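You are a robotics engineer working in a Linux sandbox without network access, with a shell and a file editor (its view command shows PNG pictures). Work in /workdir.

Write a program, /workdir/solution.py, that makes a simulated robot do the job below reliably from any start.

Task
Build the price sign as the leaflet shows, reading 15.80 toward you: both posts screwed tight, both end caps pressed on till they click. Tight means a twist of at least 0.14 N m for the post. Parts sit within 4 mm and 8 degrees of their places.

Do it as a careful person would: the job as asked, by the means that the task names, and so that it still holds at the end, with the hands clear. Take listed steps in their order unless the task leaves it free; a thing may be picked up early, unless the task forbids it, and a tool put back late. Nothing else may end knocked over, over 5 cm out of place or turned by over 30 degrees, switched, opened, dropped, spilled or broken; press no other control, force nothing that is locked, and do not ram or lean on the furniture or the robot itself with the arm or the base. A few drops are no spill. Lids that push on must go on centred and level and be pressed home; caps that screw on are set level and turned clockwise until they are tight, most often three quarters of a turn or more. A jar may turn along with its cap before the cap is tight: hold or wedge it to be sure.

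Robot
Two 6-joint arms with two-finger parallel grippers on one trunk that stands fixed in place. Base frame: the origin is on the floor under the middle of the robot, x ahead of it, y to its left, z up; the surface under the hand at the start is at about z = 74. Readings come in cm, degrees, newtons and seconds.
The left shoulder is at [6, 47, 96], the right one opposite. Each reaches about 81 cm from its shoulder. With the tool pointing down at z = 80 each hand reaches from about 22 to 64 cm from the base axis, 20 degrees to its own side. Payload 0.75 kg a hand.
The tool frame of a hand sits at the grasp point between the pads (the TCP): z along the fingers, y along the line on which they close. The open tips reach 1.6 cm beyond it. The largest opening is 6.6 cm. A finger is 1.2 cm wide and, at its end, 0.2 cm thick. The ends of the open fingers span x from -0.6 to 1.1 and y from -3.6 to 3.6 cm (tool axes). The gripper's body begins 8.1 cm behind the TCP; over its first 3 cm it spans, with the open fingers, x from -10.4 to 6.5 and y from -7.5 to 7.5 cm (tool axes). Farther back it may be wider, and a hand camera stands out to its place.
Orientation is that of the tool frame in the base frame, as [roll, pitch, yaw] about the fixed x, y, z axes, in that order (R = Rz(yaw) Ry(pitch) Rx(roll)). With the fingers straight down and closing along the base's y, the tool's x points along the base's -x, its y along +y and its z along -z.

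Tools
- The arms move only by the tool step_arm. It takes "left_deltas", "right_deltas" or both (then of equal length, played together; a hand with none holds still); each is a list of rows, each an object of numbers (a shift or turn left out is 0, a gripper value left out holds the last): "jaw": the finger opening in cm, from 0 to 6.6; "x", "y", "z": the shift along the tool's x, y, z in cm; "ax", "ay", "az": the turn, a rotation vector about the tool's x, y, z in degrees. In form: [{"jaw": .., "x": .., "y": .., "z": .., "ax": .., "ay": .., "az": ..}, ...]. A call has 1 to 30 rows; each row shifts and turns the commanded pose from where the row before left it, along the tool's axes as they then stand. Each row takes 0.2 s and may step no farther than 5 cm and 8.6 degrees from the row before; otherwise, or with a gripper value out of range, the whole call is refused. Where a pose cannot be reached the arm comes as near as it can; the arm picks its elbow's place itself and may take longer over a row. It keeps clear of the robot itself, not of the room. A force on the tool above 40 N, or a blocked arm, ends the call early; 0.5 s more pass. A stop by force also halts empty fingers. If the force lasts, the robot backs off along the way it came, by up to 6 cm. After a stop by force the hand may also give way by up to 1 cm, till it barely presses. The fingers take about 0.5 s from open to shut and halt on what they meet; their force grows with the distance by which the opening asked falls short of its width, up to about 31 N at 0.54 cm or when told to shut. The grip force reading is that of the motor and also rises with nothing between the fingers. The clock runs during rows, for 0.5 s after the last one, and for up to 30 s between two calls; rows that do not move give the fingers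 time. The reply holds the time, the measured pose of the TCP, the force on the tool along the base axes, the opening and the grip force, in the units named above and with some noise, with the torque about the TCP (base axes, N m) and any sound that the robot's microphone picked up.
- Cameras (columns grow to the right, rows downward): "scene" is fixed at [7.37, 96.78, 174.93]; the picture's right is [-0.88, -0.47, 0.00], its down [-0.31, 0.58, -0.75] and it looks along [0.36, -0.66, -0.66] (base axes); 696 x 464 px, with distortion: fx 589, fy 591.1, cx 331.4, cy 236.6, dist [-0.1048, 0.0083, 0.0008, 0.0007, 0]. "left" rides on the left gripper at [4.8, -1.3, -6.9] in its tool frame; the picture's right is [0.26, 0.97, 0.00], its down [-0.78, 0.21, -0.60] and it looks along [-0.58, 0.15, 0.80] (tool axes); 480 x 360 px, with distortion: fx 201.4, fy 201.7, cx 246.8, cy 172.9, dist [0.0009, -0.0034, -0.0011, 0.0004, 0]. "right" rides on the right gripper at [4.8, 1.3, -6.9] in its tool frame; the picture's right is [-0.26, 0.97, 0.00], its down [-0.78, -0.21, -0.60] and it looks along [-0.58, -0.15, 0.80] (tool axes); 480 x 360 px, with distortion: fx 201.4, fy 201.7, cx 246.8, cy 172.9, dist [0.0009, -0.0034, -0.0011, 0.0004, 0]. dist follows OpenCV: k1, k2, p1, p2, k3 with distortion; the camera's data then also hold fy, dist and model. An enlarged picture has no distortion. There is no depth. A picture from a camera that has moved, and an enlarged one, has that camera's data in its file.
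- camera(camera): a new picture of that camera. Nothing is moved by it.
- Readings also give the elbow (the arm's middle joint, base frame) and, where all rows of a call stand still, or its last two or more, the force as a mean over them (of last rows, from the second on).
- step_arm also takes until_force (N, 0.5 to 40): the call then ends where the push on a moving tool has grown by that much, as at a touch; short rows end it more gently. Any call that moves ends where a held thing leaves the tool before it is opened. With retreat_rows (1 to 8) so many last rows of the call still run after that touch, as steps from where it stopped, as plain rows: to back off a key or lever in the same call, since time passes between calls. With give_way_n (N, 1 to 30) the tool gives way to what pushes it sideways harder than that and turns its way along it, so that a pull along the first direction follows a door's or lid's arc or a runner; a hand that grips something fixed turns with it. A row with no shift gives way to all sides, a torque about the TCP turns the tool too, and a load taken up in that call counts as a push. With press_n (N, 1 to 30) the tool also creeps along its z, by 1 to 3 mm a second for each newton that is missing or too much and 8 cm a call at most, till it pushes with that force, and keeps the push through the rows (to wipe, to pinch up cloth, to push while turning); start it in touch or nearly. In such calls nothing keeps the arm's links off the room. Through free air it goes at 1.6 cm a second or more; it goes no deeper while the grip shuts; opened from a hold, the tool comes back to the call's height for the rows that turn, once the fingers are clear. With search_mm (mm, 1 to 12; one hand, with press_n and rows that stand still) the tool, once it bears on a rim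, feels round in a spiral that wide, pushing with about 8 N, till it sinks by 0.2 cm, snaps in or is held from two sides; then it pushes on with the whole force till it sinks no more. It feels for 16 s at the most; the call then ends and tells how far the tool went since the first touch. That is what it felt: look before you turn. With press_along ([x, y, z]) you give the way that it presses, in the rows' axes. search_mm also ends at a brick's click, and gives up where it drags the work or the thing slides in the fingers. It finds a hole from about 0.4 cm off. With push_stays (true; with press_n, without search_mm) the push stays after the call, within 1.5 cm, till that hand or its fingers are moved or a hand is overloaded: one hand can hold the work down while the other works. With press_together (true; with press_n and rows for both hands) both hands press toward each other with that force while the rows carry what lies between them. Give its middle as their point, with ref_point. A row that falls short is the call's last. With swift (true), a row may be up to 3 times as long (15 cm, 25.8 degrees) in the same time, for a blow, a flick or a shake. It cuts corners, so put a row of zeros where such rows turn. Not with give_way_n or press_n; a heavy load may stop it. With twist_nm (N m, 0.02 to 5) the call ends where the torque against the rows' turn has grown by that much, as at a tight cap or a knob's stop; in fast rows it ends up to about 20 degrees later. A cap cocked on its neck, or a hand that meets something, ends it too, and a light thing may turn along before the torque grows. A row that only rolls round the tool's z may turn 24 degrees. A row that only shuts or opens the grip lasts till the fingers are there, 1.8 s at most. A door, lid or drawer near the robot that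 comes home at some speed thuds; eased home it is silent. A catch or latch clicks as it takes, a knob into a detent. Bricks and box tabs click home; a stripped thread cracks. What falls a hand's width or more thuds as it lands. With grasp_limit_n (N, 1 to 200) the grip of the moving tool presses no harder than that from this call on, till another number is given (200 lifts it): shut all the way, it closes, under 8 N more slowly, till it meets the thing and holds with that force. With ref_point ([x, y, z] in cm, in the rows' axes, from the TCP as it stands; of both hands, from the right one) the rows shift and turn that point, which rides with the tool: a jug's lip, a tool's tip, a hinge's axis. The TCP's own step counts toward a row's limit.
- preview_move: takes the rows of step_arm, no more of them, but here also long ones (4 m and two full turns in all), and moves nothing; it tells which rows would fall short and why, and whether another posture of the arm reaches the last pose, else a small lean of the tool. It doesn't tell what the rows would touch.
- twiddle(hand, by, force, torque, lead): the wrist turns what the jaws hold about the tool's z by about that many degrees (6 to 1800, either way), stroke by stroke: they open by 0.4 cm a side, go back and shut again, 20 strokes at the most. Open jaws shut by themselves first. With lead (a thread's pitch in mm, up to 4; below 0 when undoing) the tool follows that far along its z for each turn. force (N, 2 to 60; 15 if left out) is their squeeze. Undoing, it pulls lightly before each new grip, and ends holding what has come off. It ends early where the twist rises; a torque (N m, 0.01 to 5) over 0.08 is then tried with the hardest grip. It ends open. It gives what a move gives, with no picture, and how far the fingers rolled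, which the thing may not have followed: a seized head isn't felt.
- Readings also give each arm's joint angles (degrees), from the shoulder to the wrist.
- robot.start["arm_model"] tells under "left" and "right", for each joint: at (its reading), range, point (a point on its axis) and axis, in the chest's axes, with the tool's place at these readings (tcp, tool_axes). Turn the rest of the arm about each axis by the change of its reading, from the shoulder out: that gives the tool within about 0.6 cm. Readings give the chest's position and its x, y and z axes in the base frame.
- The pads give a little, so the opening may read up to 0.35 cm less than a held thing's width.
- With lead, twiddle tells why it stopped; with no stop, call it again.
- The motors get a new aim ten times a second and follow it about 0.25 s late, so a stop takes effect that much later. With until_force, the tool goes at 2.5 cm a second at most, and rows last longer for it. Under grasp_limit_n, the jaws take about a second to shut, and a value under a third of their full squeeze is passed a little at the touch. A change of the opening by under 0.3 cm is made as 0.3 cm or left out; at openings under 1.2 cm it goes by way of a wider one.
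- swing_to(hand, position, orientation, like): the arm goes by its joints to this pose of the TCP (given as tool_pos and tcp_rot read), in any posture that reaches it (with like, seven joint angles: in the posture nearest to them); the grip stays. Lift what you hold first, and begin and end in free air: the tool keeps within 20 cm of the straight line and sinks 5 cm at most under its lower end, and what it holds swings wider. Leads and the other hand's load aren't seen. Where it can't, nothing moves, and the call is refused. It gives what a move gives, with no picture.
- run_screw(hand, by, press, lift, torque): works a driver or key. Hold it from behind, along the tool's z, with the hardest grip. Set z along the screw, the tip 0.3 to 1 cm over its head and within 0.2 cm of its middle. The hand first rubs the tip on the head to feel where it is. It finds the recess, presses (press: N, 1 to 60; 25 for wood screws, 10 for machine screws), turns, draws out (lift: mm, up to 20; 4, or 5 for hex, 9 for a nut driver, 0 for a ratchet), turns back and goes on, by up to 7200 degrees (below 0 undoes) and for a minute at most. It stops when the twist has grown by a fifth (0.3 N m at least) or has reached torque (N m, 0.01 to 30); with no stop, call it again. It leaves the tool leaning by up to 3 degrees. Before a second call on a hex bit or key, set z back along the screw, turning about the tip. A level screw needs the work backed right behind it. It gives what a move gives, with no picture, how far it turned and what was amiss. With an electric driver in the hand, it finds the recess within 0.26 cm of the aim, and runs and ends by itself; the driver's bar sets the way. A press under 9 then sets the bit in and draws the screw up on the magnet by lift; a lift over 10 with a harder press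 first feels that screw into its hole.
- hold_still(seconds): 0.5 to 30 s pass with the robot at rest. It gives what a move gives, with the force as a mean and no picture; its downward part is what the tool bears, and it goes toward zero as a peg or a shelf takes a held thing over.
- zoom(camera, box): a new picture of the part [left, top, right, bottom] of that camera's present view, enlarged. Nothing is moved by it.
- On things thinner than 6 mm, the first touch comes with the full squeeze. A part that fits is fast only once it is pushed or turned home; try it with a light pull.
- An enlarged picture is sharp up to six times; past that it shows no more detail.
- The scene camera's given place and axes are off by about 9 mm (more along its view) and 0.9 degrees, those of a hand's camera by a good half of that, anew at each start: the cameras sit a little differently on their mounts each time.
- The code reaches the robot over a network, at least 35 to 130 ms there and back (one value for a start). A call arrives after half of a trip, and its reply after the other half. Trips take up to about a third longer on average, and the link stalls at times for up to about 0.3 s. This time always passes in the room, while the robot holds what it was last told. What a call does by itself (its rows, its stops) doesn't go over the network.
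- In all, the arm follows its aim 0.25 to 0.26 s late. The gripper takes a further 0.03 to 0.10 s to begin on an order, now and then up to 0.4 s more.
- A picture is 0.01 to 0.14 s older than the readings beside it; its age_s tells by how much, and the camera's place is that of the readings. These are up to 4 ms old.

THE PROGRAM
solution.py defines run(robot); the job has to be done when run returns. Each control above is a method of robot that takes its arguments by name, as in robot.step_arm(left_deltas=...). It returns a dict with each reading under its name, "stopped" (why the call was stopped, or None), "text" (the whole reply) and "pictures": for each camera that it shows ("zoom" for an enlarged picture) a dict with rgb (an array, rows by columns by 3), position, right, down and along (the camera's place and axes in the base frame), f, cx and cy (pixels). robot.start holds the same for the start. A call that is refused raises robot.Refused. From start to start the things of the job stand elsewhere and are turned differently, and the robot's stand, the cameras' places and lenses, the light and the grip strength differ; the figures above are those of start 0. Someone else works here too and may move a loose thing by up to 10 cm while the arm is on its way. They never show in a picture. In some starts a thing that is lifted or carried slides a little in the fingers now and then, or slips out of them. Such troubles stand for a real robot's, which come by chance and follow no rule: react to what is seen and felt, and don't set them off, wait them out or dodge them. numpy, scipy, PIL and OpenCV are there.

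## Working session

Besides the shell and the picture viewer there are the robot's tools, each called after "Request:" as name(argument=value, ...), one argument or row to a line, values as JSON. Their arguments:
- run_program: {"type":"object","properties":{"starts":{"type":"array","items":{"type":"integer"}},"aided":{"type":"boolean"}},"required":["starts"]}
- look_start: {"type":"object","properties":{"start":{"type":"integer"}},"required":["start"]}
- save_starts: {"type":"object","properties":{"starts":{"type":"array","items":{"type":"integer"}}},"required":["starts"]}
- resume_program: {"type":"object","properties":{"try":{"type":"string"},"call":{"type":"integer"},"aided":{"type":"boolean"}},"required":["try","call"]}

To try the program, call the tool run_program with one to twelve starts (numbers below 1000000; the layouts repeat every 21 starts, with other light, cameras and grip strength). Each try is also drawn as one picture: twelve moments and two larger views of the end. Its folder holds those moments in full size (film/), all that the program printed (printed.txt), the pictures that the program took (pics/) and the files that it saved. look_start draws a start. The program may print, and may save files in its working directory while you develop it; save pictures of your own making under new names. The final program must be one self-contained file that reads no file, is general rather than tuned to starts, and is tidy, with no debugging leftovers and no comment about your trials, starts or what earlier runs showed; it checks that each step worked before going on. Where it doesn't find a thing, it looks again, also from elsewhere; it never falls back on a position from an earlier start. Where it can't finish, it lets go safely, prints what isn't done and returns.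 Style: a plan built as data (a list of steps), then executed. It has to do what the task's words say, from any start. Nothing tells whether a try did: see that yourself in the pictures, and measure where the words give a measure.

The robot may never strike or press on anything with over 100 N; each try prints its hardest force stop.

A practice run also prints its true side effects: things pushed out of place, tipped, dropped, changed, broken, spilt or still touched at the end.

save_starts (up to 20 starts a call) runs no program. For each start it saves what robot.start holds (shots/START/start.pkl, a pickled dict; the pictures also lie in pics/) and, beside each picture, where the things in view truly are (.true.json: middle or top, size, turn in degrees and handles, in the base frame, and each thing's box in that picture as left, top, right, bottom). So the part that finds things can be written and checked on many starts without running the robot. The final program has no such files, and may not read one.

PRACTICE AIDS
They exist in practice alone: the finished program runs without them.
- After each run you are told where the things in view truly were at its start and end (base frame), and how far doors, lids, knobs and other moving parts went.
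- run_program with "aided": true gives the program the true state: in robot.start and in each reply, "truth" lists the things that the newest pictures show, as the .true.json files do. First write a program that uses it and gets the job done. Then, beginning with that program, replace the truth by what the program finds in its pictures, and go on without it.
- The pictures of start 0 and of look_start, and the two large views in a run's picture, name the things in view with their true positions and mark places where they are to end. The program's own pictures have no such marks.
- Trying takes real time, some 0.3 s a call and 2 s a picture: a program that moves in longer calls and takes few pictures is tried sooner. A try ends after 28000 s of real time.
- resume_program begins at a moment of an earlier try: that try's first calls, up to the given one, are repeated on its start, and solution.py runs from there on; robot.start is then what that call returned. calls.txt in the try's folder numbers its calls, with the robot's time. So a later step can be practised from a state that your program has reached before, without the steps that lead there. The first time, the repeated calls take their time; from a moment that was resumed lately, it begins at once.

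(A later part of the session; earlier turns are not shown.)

```bash
cd /workdir && ls && ls dev src && wc -l solution.py dev/built_v10.py && diff -rq src src_bak10; head -30 solution.py
```

```text
dev
pics
runs
shots
solution.py
src
src_bak1
src_bak10
src_bak2
src_bak3
src_bak4
src_bak5
src_bak6
src_bak7
src_bak8
src_bak9
start0
dev:
__pycache__
arm0.py
between.py
build.py
built_v10.py
built_v9.py
dbg.py
draw.py
drive.py
ed.py
exp.py
fake.py
find_all.sh
flash.py
kin.py
layouts.py
models.py
mont.py
pecks.sh
plot.py
sol_stage.py
stored.py
stub_card.py
stub_ease.py
stub_full.py
summ.sh
t_cal.py
t_cal2.py
t_dims.py
t_f.py
t_find.py
t_find0.py
t_find2.py
t_fk.py
t_fric.py
t_g.py
t_geo.py
t_glyph.py
t_lag.py
t_lag2.py
t_park.py
t_park2.py
t_plan.py
t_pull.py
t_replay.py
t_route.py
t_stand.py
t_stiff.py
t_stress.py
t_stress2.py
t_tip.py
t_tip2.py
t_tip3.py
t_tip4.py
top.py
vis.py
x_cap.py
x_card.py
x_end.py
x_force.py
x_park.py
x_plan.py
x_plat.py
x_stiff.py
x_tight.py
x_tight2.py

src:
__pycache__
a_geometry.py
b_shapes.py
c_kinematics.py
d_belief.py
e_vision.py
f_arm.py
g_cell.py
h_grasps.py
i_find.py
j_skills.py
k_job.py
    28 solution.py
  2399 dev/built_v10.py
  2427 total
Files src/__pycache__/a_geometry.cpython-313.pyc and src_bak10/__pycache__/a_geometry.cpython-313.pyc differ
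Files src/__pycache__/g_cell.cpython-313.pyc and src_bak10/__pycache__/g_cell.cpython-313.pyc differ
Files src/__pycache__/h_grasps.cpython-313.pyc and src_bak10/__pycache__/h_grasps.cpython-313.pyc differ
Files src/__pycache__/i_find.cpython-313.pyc and src_bak10/__pycache__/i_find.cpython-313.pyc differ
Files src/__pycache__/j_skills.cpython-313.pyc and src_bak10/__pycache__/j_skills.cpython-313.pyc differ
import sys, os; sys.path.insert(0,'/workdir/dev')
from drive import *
def run(robot):
    robot=Spy(robot); instrument(Cell); c=Builder(robot); P=c.plan()
    todo=P[:5]+[s for s in P if s.title in('lay the frame ready','lay the rail ready')][-2:]
    for step in todo:
        log('##',step.title,robot.n)
        if not c.attempt(step): return
    save_state(c,'ready')
    place=P[-2].arguments[1]; T=WORK@pose((BASE_TOP+POST_TOP)*Z)@place.T
    def truth(tag):
        robot.zoom(camera='right',box=[0,0,480,360]); t=[t for t in robot.truth if t['name']=='offer card']
        a=c.right
        log('   T',tag,'tool',a.tool.at,'jaw',a.jaw,'F',a.force,'q3 %.0f'%a.q[2],'card',*([t[0]['centre'],t[0]['tilt'],t[0]['foot_top_z']] if t else []))
    on,og,osend=Arm.nudge,Arm.grip,Arm.send
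    def send(s,*a,**k):
        try: osend(s,*a,**k)
        finally:
            if s.held is c.card: truth('send')
    def grip(s,jaw,**k):
        og(s,jaw,**k)
        if s is c.right and jaw==0: truth('grip %s'%k)
    Arm.send,Arm.grip=send,grip
    def fetch():
        move=c.stage(c.card,fitting_grasps(c,c.card,T),False); c.pick(c.card,move)
        c.bring_over(move.arm,lambda:T@move.spin,2.4)
    log('## card',robot.n)
    log('## result',c.attempt(Step('fetch the card',fetch)),robot.n)
```

```bash
cd /workdir && cp dev/built_v10.py solution.py && grep -n "def ease_out" -B3 -A60 src/j_skills.py; grep -n "def pick" -A95 src/j_skills.py
```

```text
141-        self.check_held(arm)
142-
143-    @staticmethod
144:    def ease_out(arm):
145-        """Draws a part that is pinched askew out of its slot.
146-
147-        A firm grip would jam it in the slot, and a light one would lose it as it swings free. So the grip
148-        is light until the part is nearly out, while the hand follows the lean that the slot allows it.
149-        """
150-        start, lean = arm.tool.world, arm.held.world[:3, 2] * (1, 1, 0)
151-        for goal, step in ((1.15, 0.25), (RISE, 0.8)):
152-            for _ in range(25):
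153-                rise = arm.tool.at[2] - start[2, 3]
154-                if rise > goal:
155-                    break
156-                with contextlib.suppress(Trouble):
157-                    arm.nudge(pose((rise + step) * Z + 2 * np.clip(rise + step - 0.7, 0, 1.5) * lean) @ start)
158-                log('      ease', arm.tool.at - start[:3, 3], arm.jaw, arm.force)
159-            arm.grip(0, grasp_limit_n=200)
160-        if arm.tool.at[2] - start[2, 3] < 2.5:
161-            raise Trouble(f'the {arm.held.name} sticks in its slot')
162-
163-    def withdraw(self, arm, opening):
164-        """Opens the fingers and draws them back, or straight up where that leaves more room."""
165-        arm.grip(min(opening, OPEN))
166-        ways = [way for way in (arm.tool.world @ pose(-BACK_OFF * Z), pose(BACK_OFF * Z) @ arm.tool.world)
167-                if joint_room(arm.line(way)).min() > -4]
168-        if ways:
169-            arm.glide(max(ways, key=lambda way: min(self.clearance(arm, arm.line(way), arm.jaw, hand=arm.outline).min(), 0)))
170-
171-    def let_go(self, arm, T, parent, spread):
172-        """Leaves the held part, which is to come to rest at T, and looks at it."""
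173-        part, arm.held = arm.held, None
174-        self.belief.attach(part, parent)
175-        self.belief.loosen(part, slack(0.3, 3))
176-        self.belief.constrain(part, parent, T, pose(part.middle), spread)
177-        self.withdraw(arm, arm.grip_width + GAP + 0.2)
178-        self.check_lying(arm, part)
179-
180-    def bring_over(self, arm, goal, height):
181-        """Takes the held part to so high over its goal, which is a function; returns the tool's pose by height."""
182-        def above(h):
183-            return pose(h * Z) @ goal() @ inv(arm.held.T)
184-
185-        if joint_room(arm.solve(np.array([above(RISE), above(0)]))).min() < -3:
186-            raise Trouble(f'the {arm.held.name} cannot be brought there as it is held')
187-        self.go(arm, arm.solve(above(RISE + 0.5)))
188-        self.check_held(arm)
189-        arm.glide(above(height))
190-        return above
191-
192-    def recover(self, trouble):
193-        """After trouble: sees what the hands still hold, and gets them clear of what they may touch.
194-
195-        A part that keeps giving trouble is set down to be taken anew, but not the card, which would fall flat.
196-        """
197-        if isinstance(trouble, Lost):
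198-            self.lose(trouble.part)
199-        for arm in self.arms:
200-            arm.anchor()
201-            if arm.held is not None:
202-                arm.grip(0, grasp_limit_n=200)
203-                if arm.jaw < arm.grip_width - 0.3:
204-                    self.lose(arm.held)
118:    def pick(self, part, move):
119-        """Takes a part and lifts it."""
120-        arm = move.arm
121-        if arm.held is part:
122-            return
123-        self.reach(part, move)
124-        skew = apart(move.tool, move.square)[1]
125-        wedged = skew > 1 and part.parent is not None
126-        arm.grip(0, grasp_limit_n=8 if wedged else 200)
127-        log('   jaw', arm.jaw, move.width, 'lean', angle(arm.tool.world[:3, 2], -Z), 'skew', skew, 'q', arm.q.round(), 'at', move.tool[:3, 3])
128-        if not -0.45 < arm.jaw - move.width < 0.25 + skew / 20:
129-            self.withdraw(arm, move.opening)
130-            raise Lost(part)
131-        arm.held, arm.grip_width, arm.troubles, part.carried = part, min(arm.jaw, move.width), 0, True
132-        self.belief.attach(part, arm.tool)
133-        part.T = part.T @ move.tool @ inv(move.square)
134-        self.belief.loosen(part, slack((0.03 + skew / 100, 0.3, 0.03 + skew / 100), (4, 0.5 + skew / 10, 4)), arm.tool.world)
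135-        self.belief.constrain(part, arm.tool, arm.tool.world @ inv(move.square), arm.tool.world,
136-                              slack((np.inf, 0.03, np.inf), (0.5, np.inf, 0.5)))
137-        if wedged:
138-            self.ease_out(arm)
139-        else:
140-            arm.glide(pose(RISE * Z) @ arm.tool.world)
141-        self.check_held(arm)
142-
143-    @staticmethod
144-    def ease_out(arm):
145-        """Draws a part that is pinched askew out of its slot.
146-
147-        A firm grip would jam it in the slot, and a light one would lose it as it swings free. So the grip
148-        is light until the part is nearly out, while the hand follows the lean that the slot allows it.
149-        """
150-        start, lean = arm.tool.world, arm.held.world[:3, 2] * (1, 1, 0)
151-        for goal, step in ((1.15, 0.25), (RISE, 0.8)):
152-            for _ in range(25):
153-                rise = arm.tool.at[2] - start[2, 3]
154-                if rise > goal:
155-                    break
156-                with contextlib.suppress(Trouble):
157-                    arm.nudge(pose((rise + step) * Z + 2 * np.clip(rise + step - 0.7, 0, 1.5) * lean) @ start)
158-                log('      ease', arm.tool.at - start[:3, 3], arm.jaw, arm.force)
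159-            arm.grip(0, grasp_limit_n=200)
160-        if arm.tool.at[2] - start[2, 3] < 2.5:
161-            raise Trouble(f'the {arm.held.name} sticks in its slot')
162-
163-    def withdraw(self, arm, opening):
164-        """Opens the fingers and draws them back, or straight up where that leaves more room."""
165-        arm.grip(min(opening, OPEN))
166-        ways = [way for way in (arm.tool.world @ pose(-BACK_OFF * Z), pose(BACK_OFF * Z) @ arm.tool.world)
167-                if joint_room(arm.line(way)).min() > -4]
168-        if ways:
169-            arm.glide(max(ways, key=lambda way: min(self.clearance(arm, arm.line(way), arm.jaw, hand=arm.outline).min(), 0)))
170-
171-    def let_go(self, arm, T, parent, spread):
172-        """Leaves the held part, which is to come to rest at T, and looks at it."""
173-        part, arm.held = arm.held, None
174-        self.belief.attach(part, parent)
175-        self.belief.loosen(part, slack(0.3, 3))
176-        self.belief.constrain(part, parent, T, pose(part.middle), spread)
177-        self.withdraw(arm, arm.grip_width + GAP + 0.2)
178-        self.check_lying(arm, part)
179-
180-    def bring_over(self, arm, goal, height):
181-        """Takes the held part to so high over its goal, which is a function; returns the tool's pose by height."""
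182-        def above(h):
183-            return pose(h * Z) @ goal() @ inv(arm.held.T)
184-
185-        if joint_room(arm.solve(np.array([above(RISE), above(0)]))).min() < -3:
186-            raise Trouble(f'the {arm.held.name} cannot be brought there as it is held')
187-        self.go(arm, arm.solve(above(RISE + 0.5)))
188-        self.check_held(arm)
189-        arm.glide(above(height))
190-        return above
191-
192-    def recover(self, trouble):
193-        """After trouble: sees what the hands still hold, and gets them clear of what they may touch.
194-
195-        A part that keeps giving trouble is set down to be taken anew, but not the card, which would fall flat.
196-        """
197-        if isinstance(trouble, Lost):
198-            self.lose(trouble.part)
199-        for arm in self.arms:
200-            arm.anchor()
201-            if arm.held is not None:
202-                arm.grip(0, grasp_limit_n=200)
203-                if arm.jaw < arm.grip_width - 0.3:
204-                    self.lose(arm.held)
205-            if self.clearance(arm, arm.q, arm.jaw, self.load_of(arm))[0] < 1:
206-                if arm.held is None:
207-                    self.withdraw(arm, arm.jaw + 1)
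208-                elif joint_room(arm.line(pose(RISE * Z) @ arm.tool.world)).min() > -4:
209-                    arm.glide(pose(RISE * Z) @ arm.tool.world)
210-            arm.troubles += 1
211-            if arm.held not in (None, self.card) and arm.troubles > 2:
212-                self.set_down(arm)
213-
```

```bash
cd /workdir && ls runs | tail -30; for s in 1022 344 400; do echo == $s; grep "   T " runs/058_start$s/printed.txt | cut -c1-220 | head -24; done
```

```text
056_start360
056_start361
056_start362
056_start363
056_start364
056_start365
056_start371
056_start377
056_start378
056_start380
056_start392
056_start400
057_start1011
057_start1012
057_start1013
057_start1014
057_start1015
057_start1016
057_start1017
057_start1018
057_start1019
057_start1020
057_start1021
057_start1022
058_start1022
058_start337
058_start344
058_start350
058_start377
058_start400
== 1022
== 344
== 400
```

```bash
cd /workdir && ls runs/058_start1022; f=$(ls runs/058_start1022/*.txt runs/058_start1022/*.log 2>/dev/null); echo $f; grep -l " T " runs/058_start1022/* 2>/dev/null
```

```text
calls.txt
film
film.png
log.txt
pics
printed.txt
ready.pkl
solution.py
v
runs/058_start1022/calls.txt runs/058_start1022/log.txt runs/058_start1022/printed.txt
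runs/058_start1022/log.txt
```

```bash
cd /workdir && for s in 1022 377 344; do echo == $s; sed -n '/## card/,$p' runs/058_start$s/log.txt | grep -E " T |jaw|Trouble|trouble|result" | cut -c1-200 | head -26; done
```

```text
== 1022
   T grip {'grasp_limit_n': 8} tool [ 68.32 -20.66  80.62] jaw 1.48 F [26.9  7.2 -1.1] q3 44 card [69.0, -20.0, 78.2] 0 [74.4, 81.9]
   jaw 1.48 0.5 lean 38.281469917674656 skew 24.999999999973404 q [17. 62. 44. 31. 46. 84.] at [ 0.56 -0.16  6.33]
   T send tool [ 68.19 -20.67  80.68] jaw 1.38 F [19.5  5.9 -1.1] q3 44 card [68.9, -20.0, 78.2] 2 [74.4, 81.9]
   T send tool [ 68.15 -20.64  80.72] jaw 1.33 F [ 0.5  0.4 -2.4] q3 44 card [68.9, -20.0, 78.2] 2 [74.4, 82.0]
   T send tool [ 68.19 -20.63  80.76] jaw 1.35 F [24.4  6.8 -1.9] q3 44 card [68.9, -20.0, 78.2] 2 [74.5, 82.0]
   T send tool [ 68.25 -20.54  80.94] jaw 1.38 F [14.1  4.2 -6.2] q3 44 card [69.0, -19.9, 78.4] 1 [74.6, 82.1]
   T send tool [ 68.31 -20.57  80.98] jaw 1.43 F [ 6.8  4.3 -8.4] q3 44 card [69.0, -19.9, 78.4] 1 [74.5, 82.2]
   T send tool [ 68.3  -20.6   81.02] jaw 1.4 F [11.7  4.8 -9.6] q3 44 card [69.0, -20.0, 78.4] 1 [74.6, 82.3]
   T send tool [ 68.28 -20.68  81.34] jaw 1.38 F [15.7  6.3 -9.7] q3 44 card [69.0, -20.0, 78.6] 1 [74.8, 82.4]
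   T send tool [ 68.2  -20.51  81.84] jaw 1.35 F [30.5  8.7 -7. ] q3 45 card [69.0, -19.8, 79.0] 2 [75.2, 82.9]
   T grip {'grasp_limit_n': 200} tool [ 67.68 -19.71  81.82] jaw 0.91 F [-13.8  -4.7  -0.2] q3 45 card [68.7, -19.1, 78.6] 6 [74.4, 82.7]
   T send tool [ 67.64 -19.79  81.84] jaw 0.91 F [23.8  5.7  2.5] q3 48 card [68.7, -19.1, 78.6] 6 [74.5, 82.6]
   T send tool [ 67.57 -19.83  81.9 ] jaw 0.91 F [-1.3 -0.3 -2. ] q3 49 card [68.7, -19.1, 78.6] 6 [74.6, 82.6]
   T send tool [ 67.5  -19.92  81.97] jaw 0.88 F [-2.2  0.  -2.3] q3 50 card [68.6, -19.2, 78.7] 7 [74.8, 82.6]
   T send tool [ 67.46 -19.99  82.03] jaw 0.86 F [-0.5 -0.3 -0.4] q3 50 card [68.6, -19.2, 78.8] 7 [74.9, 82.6]
   T send tool [ 67.4  -20.06  82.04] jaw 0.83 F [-1.8 -1.4 -0.2] q3 51 card [68.6, -19.3, 78.8] 8 [75.0, 82.6]
   T send tool [ 67.21 -20.32  82.39] jaw 0.78 F [-14.6  -3.1   0.7] q3 51 card [68.4, -19.4, 79.1] 9 [75.1, 83.1]
   T send tool [ 67.11 -20.35  82.46] jaw 0.73 F [24.9  9.6 -9.9] q3 51 card [68.4, -19.4, 79.2] 10 [75.1, 83.2]
   T send tool [ 66.98 -20.66  82.76] jaw 0.7 F [ 26.4  10.3 -11. ] q3 51 card [68.3, -19.6, 79.5] 12 [75.1, 83.9]
   T send tool [ 66.83 -20.9   83.  ] jaw 0.68 F [ 34.5  10.8 -10.6] q3 52 card [68.2, -19.7, 79.7] 13 [75.0, 84.4]
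   T send tool [ 66.79 -20.92  83.04] jaw 0.65 F [  4.2   0.8 -12.7] q3 52 card [68.1, -19.7, 79.8] 14 [75.1, 84.4]
   T send tool [ 66.74 -20.91  83.09] jaw 0.65 F [ -5.9  -2.9 -13.4] q3 52 card [68.1, -19.7, 79.8] 15 [75.1, 84.5]
   T send tool [ 67.38 -20.29  85.07] jaw 0.42 F [ 7.1  1.7 -6.1] q3 51 card [69.3, -19.2, 82.0] 28 [78.0, 85.9]
   T grip {'grasp_limit_n': 200} tool [ 67.51 -20.34  85.34] jaw 0.39 F [-1.7 -0.1 -6.8] q3 51 card [69.5, -19.3, 82.2] 28 [78.3, 86.2]
   T send tool [ 36.     2.74 103.81] jaw 0.39 F [ 6.   8.2 -2.7] q3 52 card [36.6, 3.7, 100.2] 1 [96.3, 104.2]
   T send tool [ 36.06   2.79 102.6 ] jaw 0.39 F [16.8 22.9  6.2] q3 55 card [36.8, 3.8, 99.0] 2 [95.0, 103.0]
== 377
   T grip {'grasp_limit_n': 8} tool [ 69.   -20.67  80.64] jaw 1.44 F [25.4  7.2  0. ] q3 43 card [69.0, -20.0, 78.2] 0 [74.4, 81.9]
   jaw 1.44 0.5 lean 38.25570317218668 skew 24.999999999973404 q [16. 63. 43. 31. 48. 84.] at [ 0.56 -0.16  6.33]
   T send tool [ 68.87 -20.65  80.65] jaw 1.36 F [ 9.1  2.2 -1.9] q3 43 card [68.9, -20.0, 78.2] 2 [74.4, 81.9]
   T send tool [ 68.84 -20.64  80.66] jaw 1.36 F [ 3.9  1.2 -2. ] q3 43 card [68.9, -20.0, 78.2] 2 [74.4, 81.9]
   T send tool [ 68.85 -20.62  80.7 ] jaw 1.36 F [-0.2  0.6 -2.5] q3 43 card [68.9, -20.0, 78.2] 2 [74.4, 82.0]
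   T send tool [ 68.98 -20.55  81.  ] jaw 1.4 F [ 8.3  3.2 -7.5] q3 42 card [69.0, -19.9, 78.4] 1 [74.6, 82.2]
   T send tool [ 68.97 -20.56  81.03] jaw 1.4 F [19.7  6.3 -7.7] q3 43 card [69.0, -19.9, 78.5] 1 [74.7, 82.3]
   T send tool [ 68.97 -20.56  81.05] jaw 1.4 F [30.3  9.7 -8.3] q3 43 card [69.0, -19.9, 78.5] 1 [74.7, 82.3]
   T send tool [ 68.97 -20.55  81.29] jaw 1.4 F [31.6 10.  -8.6] q3 43 card [69.0, -19.9, 78.6] 1 [74.9, 82.4]
   T send tool [ 68.88 -20.68  81.74] jaw 1.36 F [30.8  9.6 -6.4] q3 44 card [69.0, -20.0, 79.0] 1 [75.2, 82.7]
   T send tool [ 68.47 -20.48  82.16] jaw 1.16 F [30.   7.8 -6.4] q3 46 card [68.7, -19.9, 79.3] 5 [75.5, 83.1]
   T grip {'grasp_limit_n': 200} tool [ 67.91 -19.78  82.  ] jaw 0.8 F [ 4.4  3.6 -7.1] q3 47 card [68.4, -19.3, 79.2] 11 [75.1, 83.3]
   T send tool [ 68.15 -21.13  82.84] jaw 0.36 F [28.6  7.9 -6.6] q3 49 card [69.0, -20.7, 80.5] 25 [77.0, 84.0]
   T send tool [ 67.72 -20.79  83.36] jaw 0.36 F [26.3  6.9 -6.1] q3 50 card [68.5, -20.4, 81.0] 25 [77.5, 84.5]
   T send tool [ 67.54 -20.73  83.69] jaw 0.36 F [-1.7 -0.5 -8.3] q3 50 card [68.3, -20.3, 81.4] 24 [77.9, 84.9]
   T send tool [ 67.81 -20.65  84.76] jaw 0.36 F [18.1  4.3 -6.7] q3 49 card [68.7, -20.2, 82.5] 25 [79.0, 86.1]
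   T grip {'grasp_limit_n': 200} tool [ 67.88 -20.62  85.  ] jaw 0.36 F [24.5  5.8 -5.4] q3 49 card [68.7, -20.2, 82.7] 25 [79.1, 86.2]
   T send tool [ 36.08   3.   103.63] jaw 0.36 F [16.4 18.9  4.5] q3 57 card [36.0, 3.4, 101.1] 1 [97.2, 104.9]
   T send tool [ 36.12   3.   102.42] jaw 0.36 F [13.  16.4  4.4] q3 59 card [36.1, 3.3, 99.9] 0 [96.2, 103.7]
## result True 199
== 344
   T grip {'grasp_limit_n': 8} tool [ 69.28 -20.45  80.6 ] jaw 1.46 F [11.2  3.   0.2] q3 46 card [69.0, -20.0, 78.2] 0 [74.4, 81.9]
   jaw 1.46 0.5 lean 38.35277783514831 skew 24.999999999973404 q [17. 62. 46. 30. 45. 81.] at [ 0.56 -0.16  6.33]
   T send tool [ 69.17 -20.42  80.59] jaw 1.4 F [17.3  5.7 -2. ] q3 46 card [69.0, -20.0, 78.2] 2 [74.4, 81.9]
   T send tool [ 68.96 -20.41  80.59] jaw 1.24 F [-2.1 -0.3 -1.4] q3 46 card [68.8, -20.0, 78.2] 3 [74.4, 81.9]
   T send tool [ 69.05 -20.36  80.58] jaw 1.31 F [-11.8  -3.4   5.3] q3 47 card [68.9, -20.0, 78.2] 3 [74.4, 81.9]
   T send tool [ 69.09 -20.35  80.6 ] jaw 1.33 F [-35.2 -10.3   3.2] q3 46 card [68.9, -20.0, 78.2] 2 [74.4, 81.9]
   T send tool [ 69.2  -20.33  80.61] jaw 1.39 F [19.9  6.4 -4.7] q3 46 card [69.0, -20.0, 78.2] 1 [74.4, 81.9]
   T send tool [ 69.15 -20.34  80.62] jaw 1.39 F [28.7 10.1 -6.4] q3 46 card [68.9, -20.0, 78.2] 2 [74.4, 81.9]
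   T send tool [ 69.12 -20.37  80.62] jaw 1.39 F [-0.4  1.7 -6.4] q3 46 card [68.9, -20.0, 78.2] 2 [74.4, 81.9]
   T send tool [ 69.1  -20.43  80.71] jaw 1.37 F [ 3.1  2.1 -6.4] q3 46 card [68.9, -20.0, 78.2] 2 [74.4, 82.0]
   T send tool [ 69.16 -20.49  80.85] jaw 1.37 F [-11.8  -0.9  -6.1] q3 46 card [69.0, -20.1, 78.3] 1 [74.5, 82.1]
   T send tool [ 69.34 -20.5   81.11] jaw 1.42 F [ 4.8  4.3 -6.1] q3 46 card [69.1, -20.1, 78.5] 1 [74.7, 82.3]
   T send tool [ 68.88 -20.4   80.8 ] jaw 1.19 F [ 9.2  2.9 -6.3] q3 47 card [68.8, -20.0, 78.2] 4 [74.4, 81.9]
   T send tool [ 68.94 -20.35  81.05] jaw 1.21 F [-32.2  -9.7   2.9] q3 47 card [68.8, -20.0, 78.3] 3 [74.5, 82.1]
   T send tool [ 69.04 -20.29  81.05] jaw 1.24 F [-33.6  -9.5   4.1] q3 46 card [68.9, -19.9, 78.3] 2 [74.4, 82.2]
   T send tool [ 69.47 -20.12  81.85] jaw 1.44 F [-0.9  1.2 -3.1] q3 44 card [69.2, -19.7, 79.0] 3 [75.1, 82.8]
   T grip {'grasp_limit_n': 200} tool [ 69.26 -20.    81.87] jaw 1.21 F [-29.3  -6.7  -0.6] q3 44 card [69.1, -19.6, 78.9] 1 [75.0, 82.8]
   T send tool [ 68.65 -19.82  81.4 ] jaw 0.97 F [ 2.2  0.4 -2.6] q3 49 card [68.7, -19.5, 78.3] 5 [74.4, 82.2]
   T send tool [ 68.64 -19.9   81.41] jaw 0.95 F [-12.9  -1.9  -2.8] q3 50 card [68.7, -19.5, 78.3] 5 [74.5, 82.2]
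   T send tool [ 68.62 -19.95  81.44] jaw 0.95 F [ 2.   1.2 -2. ] q3 50 card [68.7, -19.6, 78.4] 5 [74.5, 82.2]
   T send tool [ 68.62 -19.97  81.47] jaw 0.95 F [-0.3  0.  -1.7] q3 50 card [68.7, -19.6, 78.4] 5 [74.6, 82.2]
   T send tool [ 68.59 -20.14  81.62] jaw 0.92 F [ 0.9 -0.7 -0.2] q3 50 card [68.7, -19.7, 78.5] 6 [74.6, 82.4]
   T send tool [ 68.55 -20.21  81.68] jaw 0.92 F [ 28.5  11.4 -11.9] q3 50 card [68.7, -19.7, 78.6] 6 [74.6, 82.6]
   T send tool [ 68.52 -20.61  82.06] jaw 0.88 F [-2.4  0.1  0.1] q3 51 card [68.6, -19.9, 79.0] 7 [74.5, 83.4]
   T send tool [ 68.45 -20.82  82.25] jaw 0.86 F [-2.9 -1.3 -0.1] q3 52 card [68.6, -20.0, 79.2] 9 [74.5, 83.9]
   T send tool [ 68.41 -20.81  82.27] jaw 0.86 F [34.  10.1 -9.7] q3 52 card [68.6, -20.0, 79.2] 9 [74.5, 83.8]
```

```bash
cd /workdir && grep -n -i "card" src/*.py | cut -c1-190
```

```text
src/a_geometry.py:1:"""Builds the price sign: posts, frame, price tiles, top rail, end caps and offer card.
src/b_shapes.py:157:CARD = Shape('white', [slab(18, 0.5, 0, 7.5)])
src/h_grasps.py:60:    'card': Kind(CARD, [(Y, 0.5, along_x((-2.5, 0, 2.5), 6.0), 1.0, 0)], 3.75 * Z, 1, (Z,), (4, 8, 12, 16, 19, 22, 25)),
src/i_find.py:122:        self.stand = self.enlist(Node('card stand', shape=STAND))
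src/i_find.py:123:        self.card = self.enlist(Part('card', KINDS['card']), self.stand, pose(STAND_TOP * Z), slack((0.1, 0.05, 0), (1.5, 0, 0.3)))
src/i_find.py:124:        self.enlist(Node('flash', shape=FLASH), self.card)
src/i_find.py:322:                for part in [*tiles, self.card]:
src/j_skills.py:8:FACE_ON = slack((0.5, 0, 0.5), (0, 3, 0))  # errors in the card's pose that only a view of its face reveals
src/j_skills.py:195:        A part that keeps giving trouble is set down to be taken anew, but not the card, which would fall flat.
src/j_skills.py:211:            if arm.held not in (None, self.card) and arm.troubles > 2:
src/j_skills.py:260:            if part is self.card:
src/j_skills.py:261:                self.belief.loosen(part, FACE_ON, part.world @ pose(CARD.middle))
src/j_skills.py:280:                if k or part is self.card:
src/k_job.py:202:    def crown(self, card, place):
src/k_job.py:203:        """Seats the card and measures it from in front, since it may have come to rest on one end of its slot."""
src/k_job.py:204:        self.insert(card, place)
src/k_job.py:205:        camera = self.confront(card)
src/k_job.py:208:        self.belief.loosen(card, FACE_ON, card.world @ pose(CARD.middle))
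src/k_job.py:210:        marks = self.look(camera, card.middle, 11)
src/k_job.py:211:        log('   front', twist(inv(place.T) @ card.T) * [1, 1, 1, 57, 57, 57], [marks.get(body) for body in self.bodies_of(card)], unit(card.middle - camera.at))
src/k_job.py:212:        if max(marks.get(body, 0) for body in self.bodies_of(card)) < 0.5 or not self.sits(card, place):
src/k_job.py:213:            raise Trouble('the card is not seen to be down in its slot')
src/k_job.py:234:        offer = self.card, Place(frame, pose((UPRIGHT_TOP + RAIL_TOP) * Z), 1.4)
src/k_job.py:248:                Step('seat the card', self.crown, offer),
```

```bash
cd /workdir && cat src/f_arm.py
```

```text
from e_vision import *
# ---------------------------------------------------------------- moving an arm

PLAY = slack(0.08, 0.25)
COMPLIANCE = np.array([0.37, 0.21, 0.105, 2.3, 0.42, 6.0])  # of the joints, in degrees per N m


def camera_pose(picture):
    axes = np.c_[picture['right'], picture['down'], picture['along']]
    return pose(picture['position'], Rotation.from_matrix(axes).as_matrix())


class Arm:
    """One arm: its nodes in the belief, its readings and its motion."""

    def __init__(self, robot, belief, side):
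        self.robot, self.belief, self.side, self.chain = robot, belief, side, Chain(side)
        self.mount = belief.add(Node('shoulder', pose(self.chain.shoulder)), slack(0.3, 0.25))
        self.linkage = belief.add(Linkage(self.chain, self.mount), [1.3] * 6 + [0, 0.06, 0.1, 0, 0.3, 0])
        self.tool = belief.add(Node('tool', shape=PALM, parent=self.linkage), PLAY)
        self.fingers = [Node('finger', shape=finger_shape(s, FINGER), parent=self.tool) for s in (-1, 1)]
        self.tips = [Node('tip', shape=finger_shape(s, FINGER[-2:]), parent=self.tool) for s in (-1, 1)]
        self.limbs = [Node('limb', shape=LIMB), Node('limb', shape=LIMB), Node('pedestal', self.mount.T, PEDESTAL)]
        self.bodies = [self.tool, *self.fingers, *self.limbs]
        self.outline = exact_hand(self.chain.sign)
        self.held = self.measured = None
        self.clicks = self.troubles = self.grip_width = 0
        self.margin = 5.0  # how far the hand may be from where it is believed to be
        self.read(robot.start)
        self.aim = self.q
        mounting = inv(self.measured) @ camera_pose(robot.start['pictures'][side])
        self.camera = belief.add(Node(side, mounting, parent=self.tool), slack(0.5, 0.5))

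    def read(self, reply):
        R = Rotation.from_euler('xyz', reply[self.side + '_tcp_rot'], degrees=True).as_matrix()
        T = pose(reply[self.side + '_tool_pos'], R)
        if self.measured is not None:
            distance, turned = apart(self.measured, T)
            kept = np.exp(-distance / 25 - turned / 60)
            self.tool.T = untwist(kept * twist(self.tool.T))
            self.belief.fade(self.tool, kept)
            self.belief.loosen(self.tool, PLAY * np.sqrt(1 - kept ** 2))
        rounded, exact = np.delete(reply[self.side + '_joint angles'], 2), self.chain.solve(T)
        self.measured, self.q = T, exact if np.abs(exact - rounded).max() < 1 else rounded
        self.jaw, self.force = reply[self.side + '_gripper_width'], np.array(reply[self.side + '_ft_force'])
        self.linkage.read(self.q)
        for s, finger, tip in zip((-1, 1), self.fingers, self.tips):
            finger.T = tip.T = pose(s * self.jaw / 2 * Y)
        upper, fore = self.frames(self.q)[:2]
        self.limbs[0].T, self.limbs[1].T = upper @ aligning(Z, UPPER_ARM), fore

    def frames(self, q):
        """Where the upper arm, the forearm and the tool truly are at these readings."""
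        upper, fore, _, tool = self.chain.frames(q + self.linkage.error_at(q))
        mount = self.mount.T @ pose(-self.chain.shoulder)
        return mount @ upper, mount @ fore, mount @ tool @ self.tool.T

    def solve(self, T):
        """The readings at which the tool truly has this pose."""
        q = self.chain.solve(pose(self.chain.shoulder) @ inv(self.mount.T) @ T @ inv(self.tool.T))
        return q - self.linkage.error_at(q)

    def lags(self, q):
        """By how much the command has to lead a joint against gravity and friction: going down, and going up."""
        loads = self.chain.loads(q)
        sag = -(loads + (0, 3.5, 0, 0, 0, 0)) * (0, 0.11, 0.09, 0, 0.1, 0)
        friction = (0.14, 0.19, 0.2, 0.13, 0.18, 0.15) + np.abs(loads) * (0, 0.105, 0.055, 0, 0, 0)
        return np.array([sag - friction, sag + friction])

    def rows(self, aims):
        rows, A = [], self.chain.tool(self.aim)
        for B in self.chain.tool(np.array(aims)):
            distance, turned = apart(A, B)
            count = int(max(distance / 4.8, turned / 8.4)) + 1
            for C in between(A, B, np.arange(1, count + 1) / count):
                v = twist(inv(A) @ C)
                rows.append(dict(zip(('x', 'y', 'z', 'ax', 'ay', 'az'), map(float, np.r_[v[:3], np.degrees(v[3:])]))))
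                A = C
        return rows

    def call(self, control, **arguments):
        reply = getattr(self.robot, control)(**arguments)
        self.read(reply)
        self.clicks += any(line.startswith('heard') and ('snap' in line or 'click' in line) for line in reply['text'].splitlines())
        return reply

    def step(self, rows, **options):
        return self.call('step_arm', **{self.side + '_deltas': rows}, **options)

    def send(self, aims, jaw=None):
        rows = self.rows(aims)
        if jaw is not None:
            rows[0]['jaw'] = float(jaw)
        for i in range(0, len(rows), 30):
            some = rows[i:i + 30]
            forecast = self.robot.preview_move(**{self.side + '_deltas': some})['text'] if len(rows) > 8 else ''
            stopped = forecast if 'fall short' in forecast else self.step(some)['stopped']
            if stopped:
                self.anchor()
                raise Trouble(f'the {self.side} arm was stopped: {stopped}')
        self.aim = aims[-1]

    def anchor(self):
        """Gives the arm an absolute command where it stands, so that later rows start from a known pose."""
        self.aim = self.q + self.lags(self.q).mean(0)
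        T = self.chain.tool(self.aim)
        self.call('swing_to', hand=self.side, position=T[:3, 3].tolist(), like=np.insert(self.aim, 2, 0).tolist(),
                  orientation=Rotation.from_matrix(T[:3, :3]).as_euler('xyz', degrees=True).tolist())

    def aims_for(self, path):
        aims, lag = [], self.aim - self.q
        for before, q in zip([self.q, *path], path):
            down, up = self.lags(q)
            lag = np.where(q - before > 0.01, up, np.where(q - before < -0.01, down, lag))
            aims.append(q + lag)
        return aims

    def paced(self, waypoints, pace):
        """A path through joint waypoints in steps of at most pace cm, slower at both ends."""
        fine = np.vstack([np.linspace(a, b, 20, endpoint=False) for a, b in zip([self.q, *waypoints], waypoints)]
                         + [waypoints[-1]])
        T = self.chain.tool(fine)
        D = inv(T[:-1]) @ T[1:]
        turned = np.degrees(np.arccos(np.clip((np.trace(D, axis1=1, axis2=2) - 2) / 2, -1, 1)))
        cost = np.max([np.linalg.norm(D[:, :3, 3], axis=1) / pace, turned / 6.5, np.abs(np.diff(fine, axis=0)).max(1) / 8], 0)
        clock = np.r_[0, np.cumsum(cost + 1e-9)]
        count = int(clock[-1]) + 2
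        speed = np.minimum(np.minimum(np.arange(1, count + 1), np.arange(count, 0, -1)), 2.0)
        ticks = np.cumsum(speed) / speed.sum() * clock[-1]
        return np.stack([np.interp(ticks, clock, column) for column in fine.T], 1)

    def follow(self, waypoints, pace=3.5, jaw=None):
        aims = self.aims_for(self.paced(waypoints, pace))
        self.send(aims + aims[-1:], jaw)

    def line(self, T):
        """Joint waypoints along a straight line of the tool."""
        start = self.tool.world
        distance, turned = apart(start, T)
        count = int(max(distance / 1.5, turned / 6)) + 1
        return self.solve(between(start, T, np.arange(1, count + 1) / count))

    def straight(self, T):
        waypoints = self.line(T)
        if joint_room(waypoints).min() < -4 or np.abs(np.diff([self.q, *waypoints], axis=0)).max() > 40:
            raise Trouble(f'the {self.side} arm cannot go straight there')
        return waypoints

    def glide(self, T):
        self.follow(self.straight(T), 1.2)

    def nudge(self, T, gain=0.85):
        """One correction toward a nearby pose, with the friction of joints that turn back partly taken up."""
        miss, (down, up) = self.solve(T) - self.q, self.lags(self.q)
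        if not np.abs(miss).max() < 15:
            raise Trouble(f'the {self.side} arm cannot reach that pose')
        lag = np.clip(self.aim - self.q, down - 0.8, up + 0.8)
        middle, half = (up + down) / 2, (up - down) / 2 * (0.5, 0.75, 0.3, 0.5, 0.5, 0.5)
        dead = np.array([0.05, 0.06, 0.06, 0.12, 0.12, 0.15])
        lag = np.where(miss > dead, np.maximum(lag, middle + half), np.where(miss < -dead, np.minimum(lag, middle - half), lag))
        self.send([self.q + lag + gain * miss])

    def yielding(self, force):
        """By how much the command has to lead the joints for the tool to push with a force."""
        screws = np.degrees(self.chain.screws(self.q))
        return COMPLIANCE * ((screws[:3].T + np.cross(screws[3:].T, self.measured[:3, 3])) @ force) / 100

    def sink(self, T, most):
        """Lowers the tool to T, pushing ever harder with up to most N while it is held up; ends at a click.

        The push is commanded joint by joint, since a command below the tool would also shove it sideways.
        """
        per_newton, clicks, force, moved = self.yielding(-Z), self.clicks, 0.0, np.inf
        for _ in range(30):
            height = self.tool.at[2] - T[2, 3]
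            if height < 0.03 or self.clicks > clicks or moved < 0.1 and force > most or np.linalg.norm(self.force) > 34:
                break
            if moved < 0.1 or force > 8:
                self.send([self.aim + 2.5 * per_newton])
            else:
                self.nudge(pose(max(height - 0.35, -0.1) * Z) @ T, 1.0)
            moved = T[2, 3] + height - self.tool.at[2]
            force = (self.aim - self.q - self.lags(self.q)[1])[1] / per_newton[1]
            if most > 8: log('      sink', self.tool.at - T[:3, 3], '%.1f' % force, self.force, self.clicks)
        self.anchor()

    def settle(self, T, within=0.07, height=0.15, tries=5):
        for _ in range(tries):
            miss = T[:3, 3] - self.tool.at
            if np.hypot(*miss[:2]) < within and abs(miss[2]) < height and apart(T, self.tool.world)[1] < 7 * within:
                break
            self.nudge(T)

    def grip(self, jaw, **options):
        self.step([{'jaw': float(jaw)}], **options)
```

```bash
cd /workdir && cat dev/drive.py; grep -n "## card" runs/058_*/log.txt; sed -n 1,117p src/j_skills.py
```

```text
from dbg import *
from k_job import *
import glob, traceback, builtins
from layouts import layout
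NAMES={'frame':'sign frame','rail':'top rail','post':'post','cap':'end cap','base':'sign base','card':'offer card'}
def compare(c,robot):
    """belief against the truth seen so far"""
    out=[]
    for t in c.things:
        key=NAMES.get(t.name.split()[-1]) if t.name!='card stand' else None
        L=[u for u in robot.truth if u['name']==key]
        if L:
            u=min(L,key=lambda u:np.linalg.norm(u['centre'][:2]-t.middle[:2]))
            out.append('%s(%.0f,%.0f h%.0f up%.1f) d%.1f y%.0f'%(t.name,*t.middle[:2],heading(t.world) if t.shape is not POST else np.degrees(np.arctan2(t.world[1,2],t.world[0,2])),t.world[2,2],np.linalg.norm(u['centre'][:2]-t.middle[:2]),u['yaw']))
    log('   cmp','; '.join(out),'MISSING' if c.missing else '',[m.name for m in c.missing] or '')
def drive(robot,state=None,until=99,trace=False,hook=None):
    robot=Spy(robot); instrument(Cell); t0=time.time()
    if trace: trace_moves()
    if state: c=load_state(glob.glob('/workdir/runs/%s*/%s.pkl'%state)[0],robot)
    else: c=Builder(robot); c.k=0
    try:
        for step in c.plan()[c.k:until]:
            log('##',c.k,step.title,'call',robot.n,'cpu %.0f'%time.process_time(),'wall %.0f'%(time.time()-t0))
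            if not c.attempt(step): log('!! GAVE UP'); print('GAVE UP',step.title); break
            c.k+=1; save_state(c,f's{c.k}')
            if c.k in(1,4) and robot.start.get('truth'):
                robot.camera(camera='scene'); compare(c,robot)
            if hook: hook(c)
        c.attempt(Step('let go and stand clear', c.stand_clear), 4, search=False)
        robot.camera(camera='scene')
        for t in robot.truth: log(t['name'],t['centre'],t['yaw'],t['tilt'],t['foot_top_z'])
    except Exception: log('!! CRASH',traceback.format_exc()[-900:]); print('CRASH'); save_state(c,'exit')
    log('## end','call',robot.n,'cpu %.0f'%time.process_time(),'wall %.0f'%(time.time()-t0))
    return c
runs/058_start1022/log.txt:66:## card 149
runs/058_start337/log.txt:66:## card 145
runs/058_start344/log.txt:55:## card 129
runs/058_start350/log.txt:64:## card 147
runs/058_start377/log.txt:64:## card 147
runs/058_start400/log.txt:74:## card 159
from i_find import *
import contextlib
# ---------------------------------------------------------------- handling the parts

Place = namedtuple('Place', 'parent T depth rest', defaults=[0.0])
PECKS = 0.17 * np.array([(0, 0), (0, 0), (-1, 0), (1, 0), (0, 0), (0, -1), (0, 1), (-1.7, 0), (1.7, 0)])
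IN_HAND, NUDGED = slack((0.1, 0.01, 0.1), (0.2, 1.5, 0.2)), slack(0.05, 0.2) * ON_TABLE
FACE_ON = slack((0.5, 0, 0.5), (0, 3, 0))  # errors in the card's pose that only a view of its face reveals


class Lost(Trouble):
    """A part is not where it was believed to be."""

    def __init__(self, part):
        super().__init__(f'the {part.name} is not where it was')
        self.part = part


class Handler(Surveyor):
    """Picks parts up, puts them down and seats them."""

    def calibrate(self, arm):
        """Shows an arm's camera its own fingers, and known things from several sides."""
        self.park(self.other(arm))
        landmarks = sorted((body for body in (self.base, self.rack, self.frame, self.rail, self.stand) if body in self.things),
                           key=lambda body: np.linalg.norm(body.middle - arm.chain.shoulder))[:3]
        taken = []
        for body, distance in zip(itertools.cycle(landmarks), (34, 28, 24, 22, 22, 22)):
            q, lean, _ = self.vantages(arm, body.middle, distance)
            if not len(q):
                continue
            novelty = np.linalg.norm((q[:, None] - taken) * (1, 1, 1, 0.7, 0.7, 0.5), axis=2).min(1) if taken else -np.abs(q[:, 5])
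            taken.append(q[np.argmax(novelty - lean)])
            self.go(arm, taken[-1], OPEN)
            if len(taken) == 1:
                for jaw in (4.0, OPEN):
                    arm.grip(jaw)
                    fit(self.belief, self.picture(arm.camera, apply(arm.tool.world, TIP), 2 + jaw / 4, False), arm.tips, [])
            self.look(arm.camera)
            arm.margin = max(arm.margin - 1, 2)
        if len(taken) < 2:
            raise Trouble(f'the {arm.side} arm finds no place to look from')
        arm.margin = 0.0

    def confirm(self, view, part, spread, axes=None):
        """Finds a part in a view, allowing for ever larger shifts; returns how well it then agrees.

        A part that the view would hardly show is taken to agree.
        """
        before, best, kept = self.belief.save(), -1.0, None
        for k, needed in ((1, 0.0), (4, 0.55), (12, 0.68)):
            self.belief.restore(before)
            self.belief.loosen(part, k * spread, axes)
            marks = [mark for body, mark in self.take_in(view).items() if body is part or part is self.base and body.rides_on(part)]
            mark = np.mean(marks) if marks else float(kept is None)
            if kept is None or mark > max(best + 0.1, needed):
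                best, kept = mark, self.belief.save()
            if best > 0.8:
                break
        self.belief.restore(kept)
        return best

    @staticmethod
    def doubt(part):
        """Gives up a part that shows poorly as lost, unless it has been found anew just where it showed so before."""
        if np.linalg.norm(part.middle - part.doubted) > 1:
            part.doubted = part.middle
            raise Lost(part)

    def check_lying(self, arm, part, point=None, radius=0.0):
        view = self.picture(arm.camera, point, radius)
        spread = slack(0.1, 1.0) * ON_TABLE if part.parent is None else slack(0.02, 0.4)
        mark = self.confirm(view, part, spread, pose(part.middle))
        if mark < 0.15:
            raise Lost(part)
        if mark < 0.45:
            self.doubt(part)
        if point is None and part in (self.base, self.frame, self.rail, *self.posts):
            self.check_ends(view, part)

    def check_ends(self, view, part):
        """Looks for a part's ends, since its sides still fit when it has been pushed along its length."""
        def ends_in(view):
            edges = Edges(view, part, self.things, 3.0, 3000)
            log('      ends', part.name, view.camera.name, (edges.crosswise & edges.outer).sum(), edges.agreement(edges.crosswise))
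            return edges.agreement(edges.crosswise)

        marks = [ends_in(view)]
        if (marks[0] or 0) < 0.6:
            view = self.picture(self.scene, part.middle, 0.55 * part.shape.span + 3)
            self.take_in(view)
            marks.append(ends_in(view))
        if max((mark for mark in marks if mark is not None), default=1) < 0.35:
            self.doubt(part)

    def check_held(self, arm, point=None, radius=0.0, least=0.35):
        part = arm.held
        if arm.jaw < arm.grip_width - 0.3:
            raise Lost(part)
        if self.confirm(self.picture(arm.camera, point, radius), part, IN_HAND, arm.tool.world) < least:
            raise Trouble(f'the {part.name} has shifted in the fingers')

    def reach(self, part, move):
        """Brings the open fingers round a part."""
        arm = move.arm

        def tool(back):
            return part.world @ move.tool @ pose(back * move.away)

        self.park(self.other(arm))
        self.go(arm, arm.solve(tool(BACK_OFF)), move.opening)
        self.check_lying(arm, part)
        arm.glide(tool(1.8))
        self.check_lying(arm, part, tool(0)[:3, 3], 5)
        arm.glide(tool(0))
        arm.settle(tool(0), 0.12, 0.12)
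```

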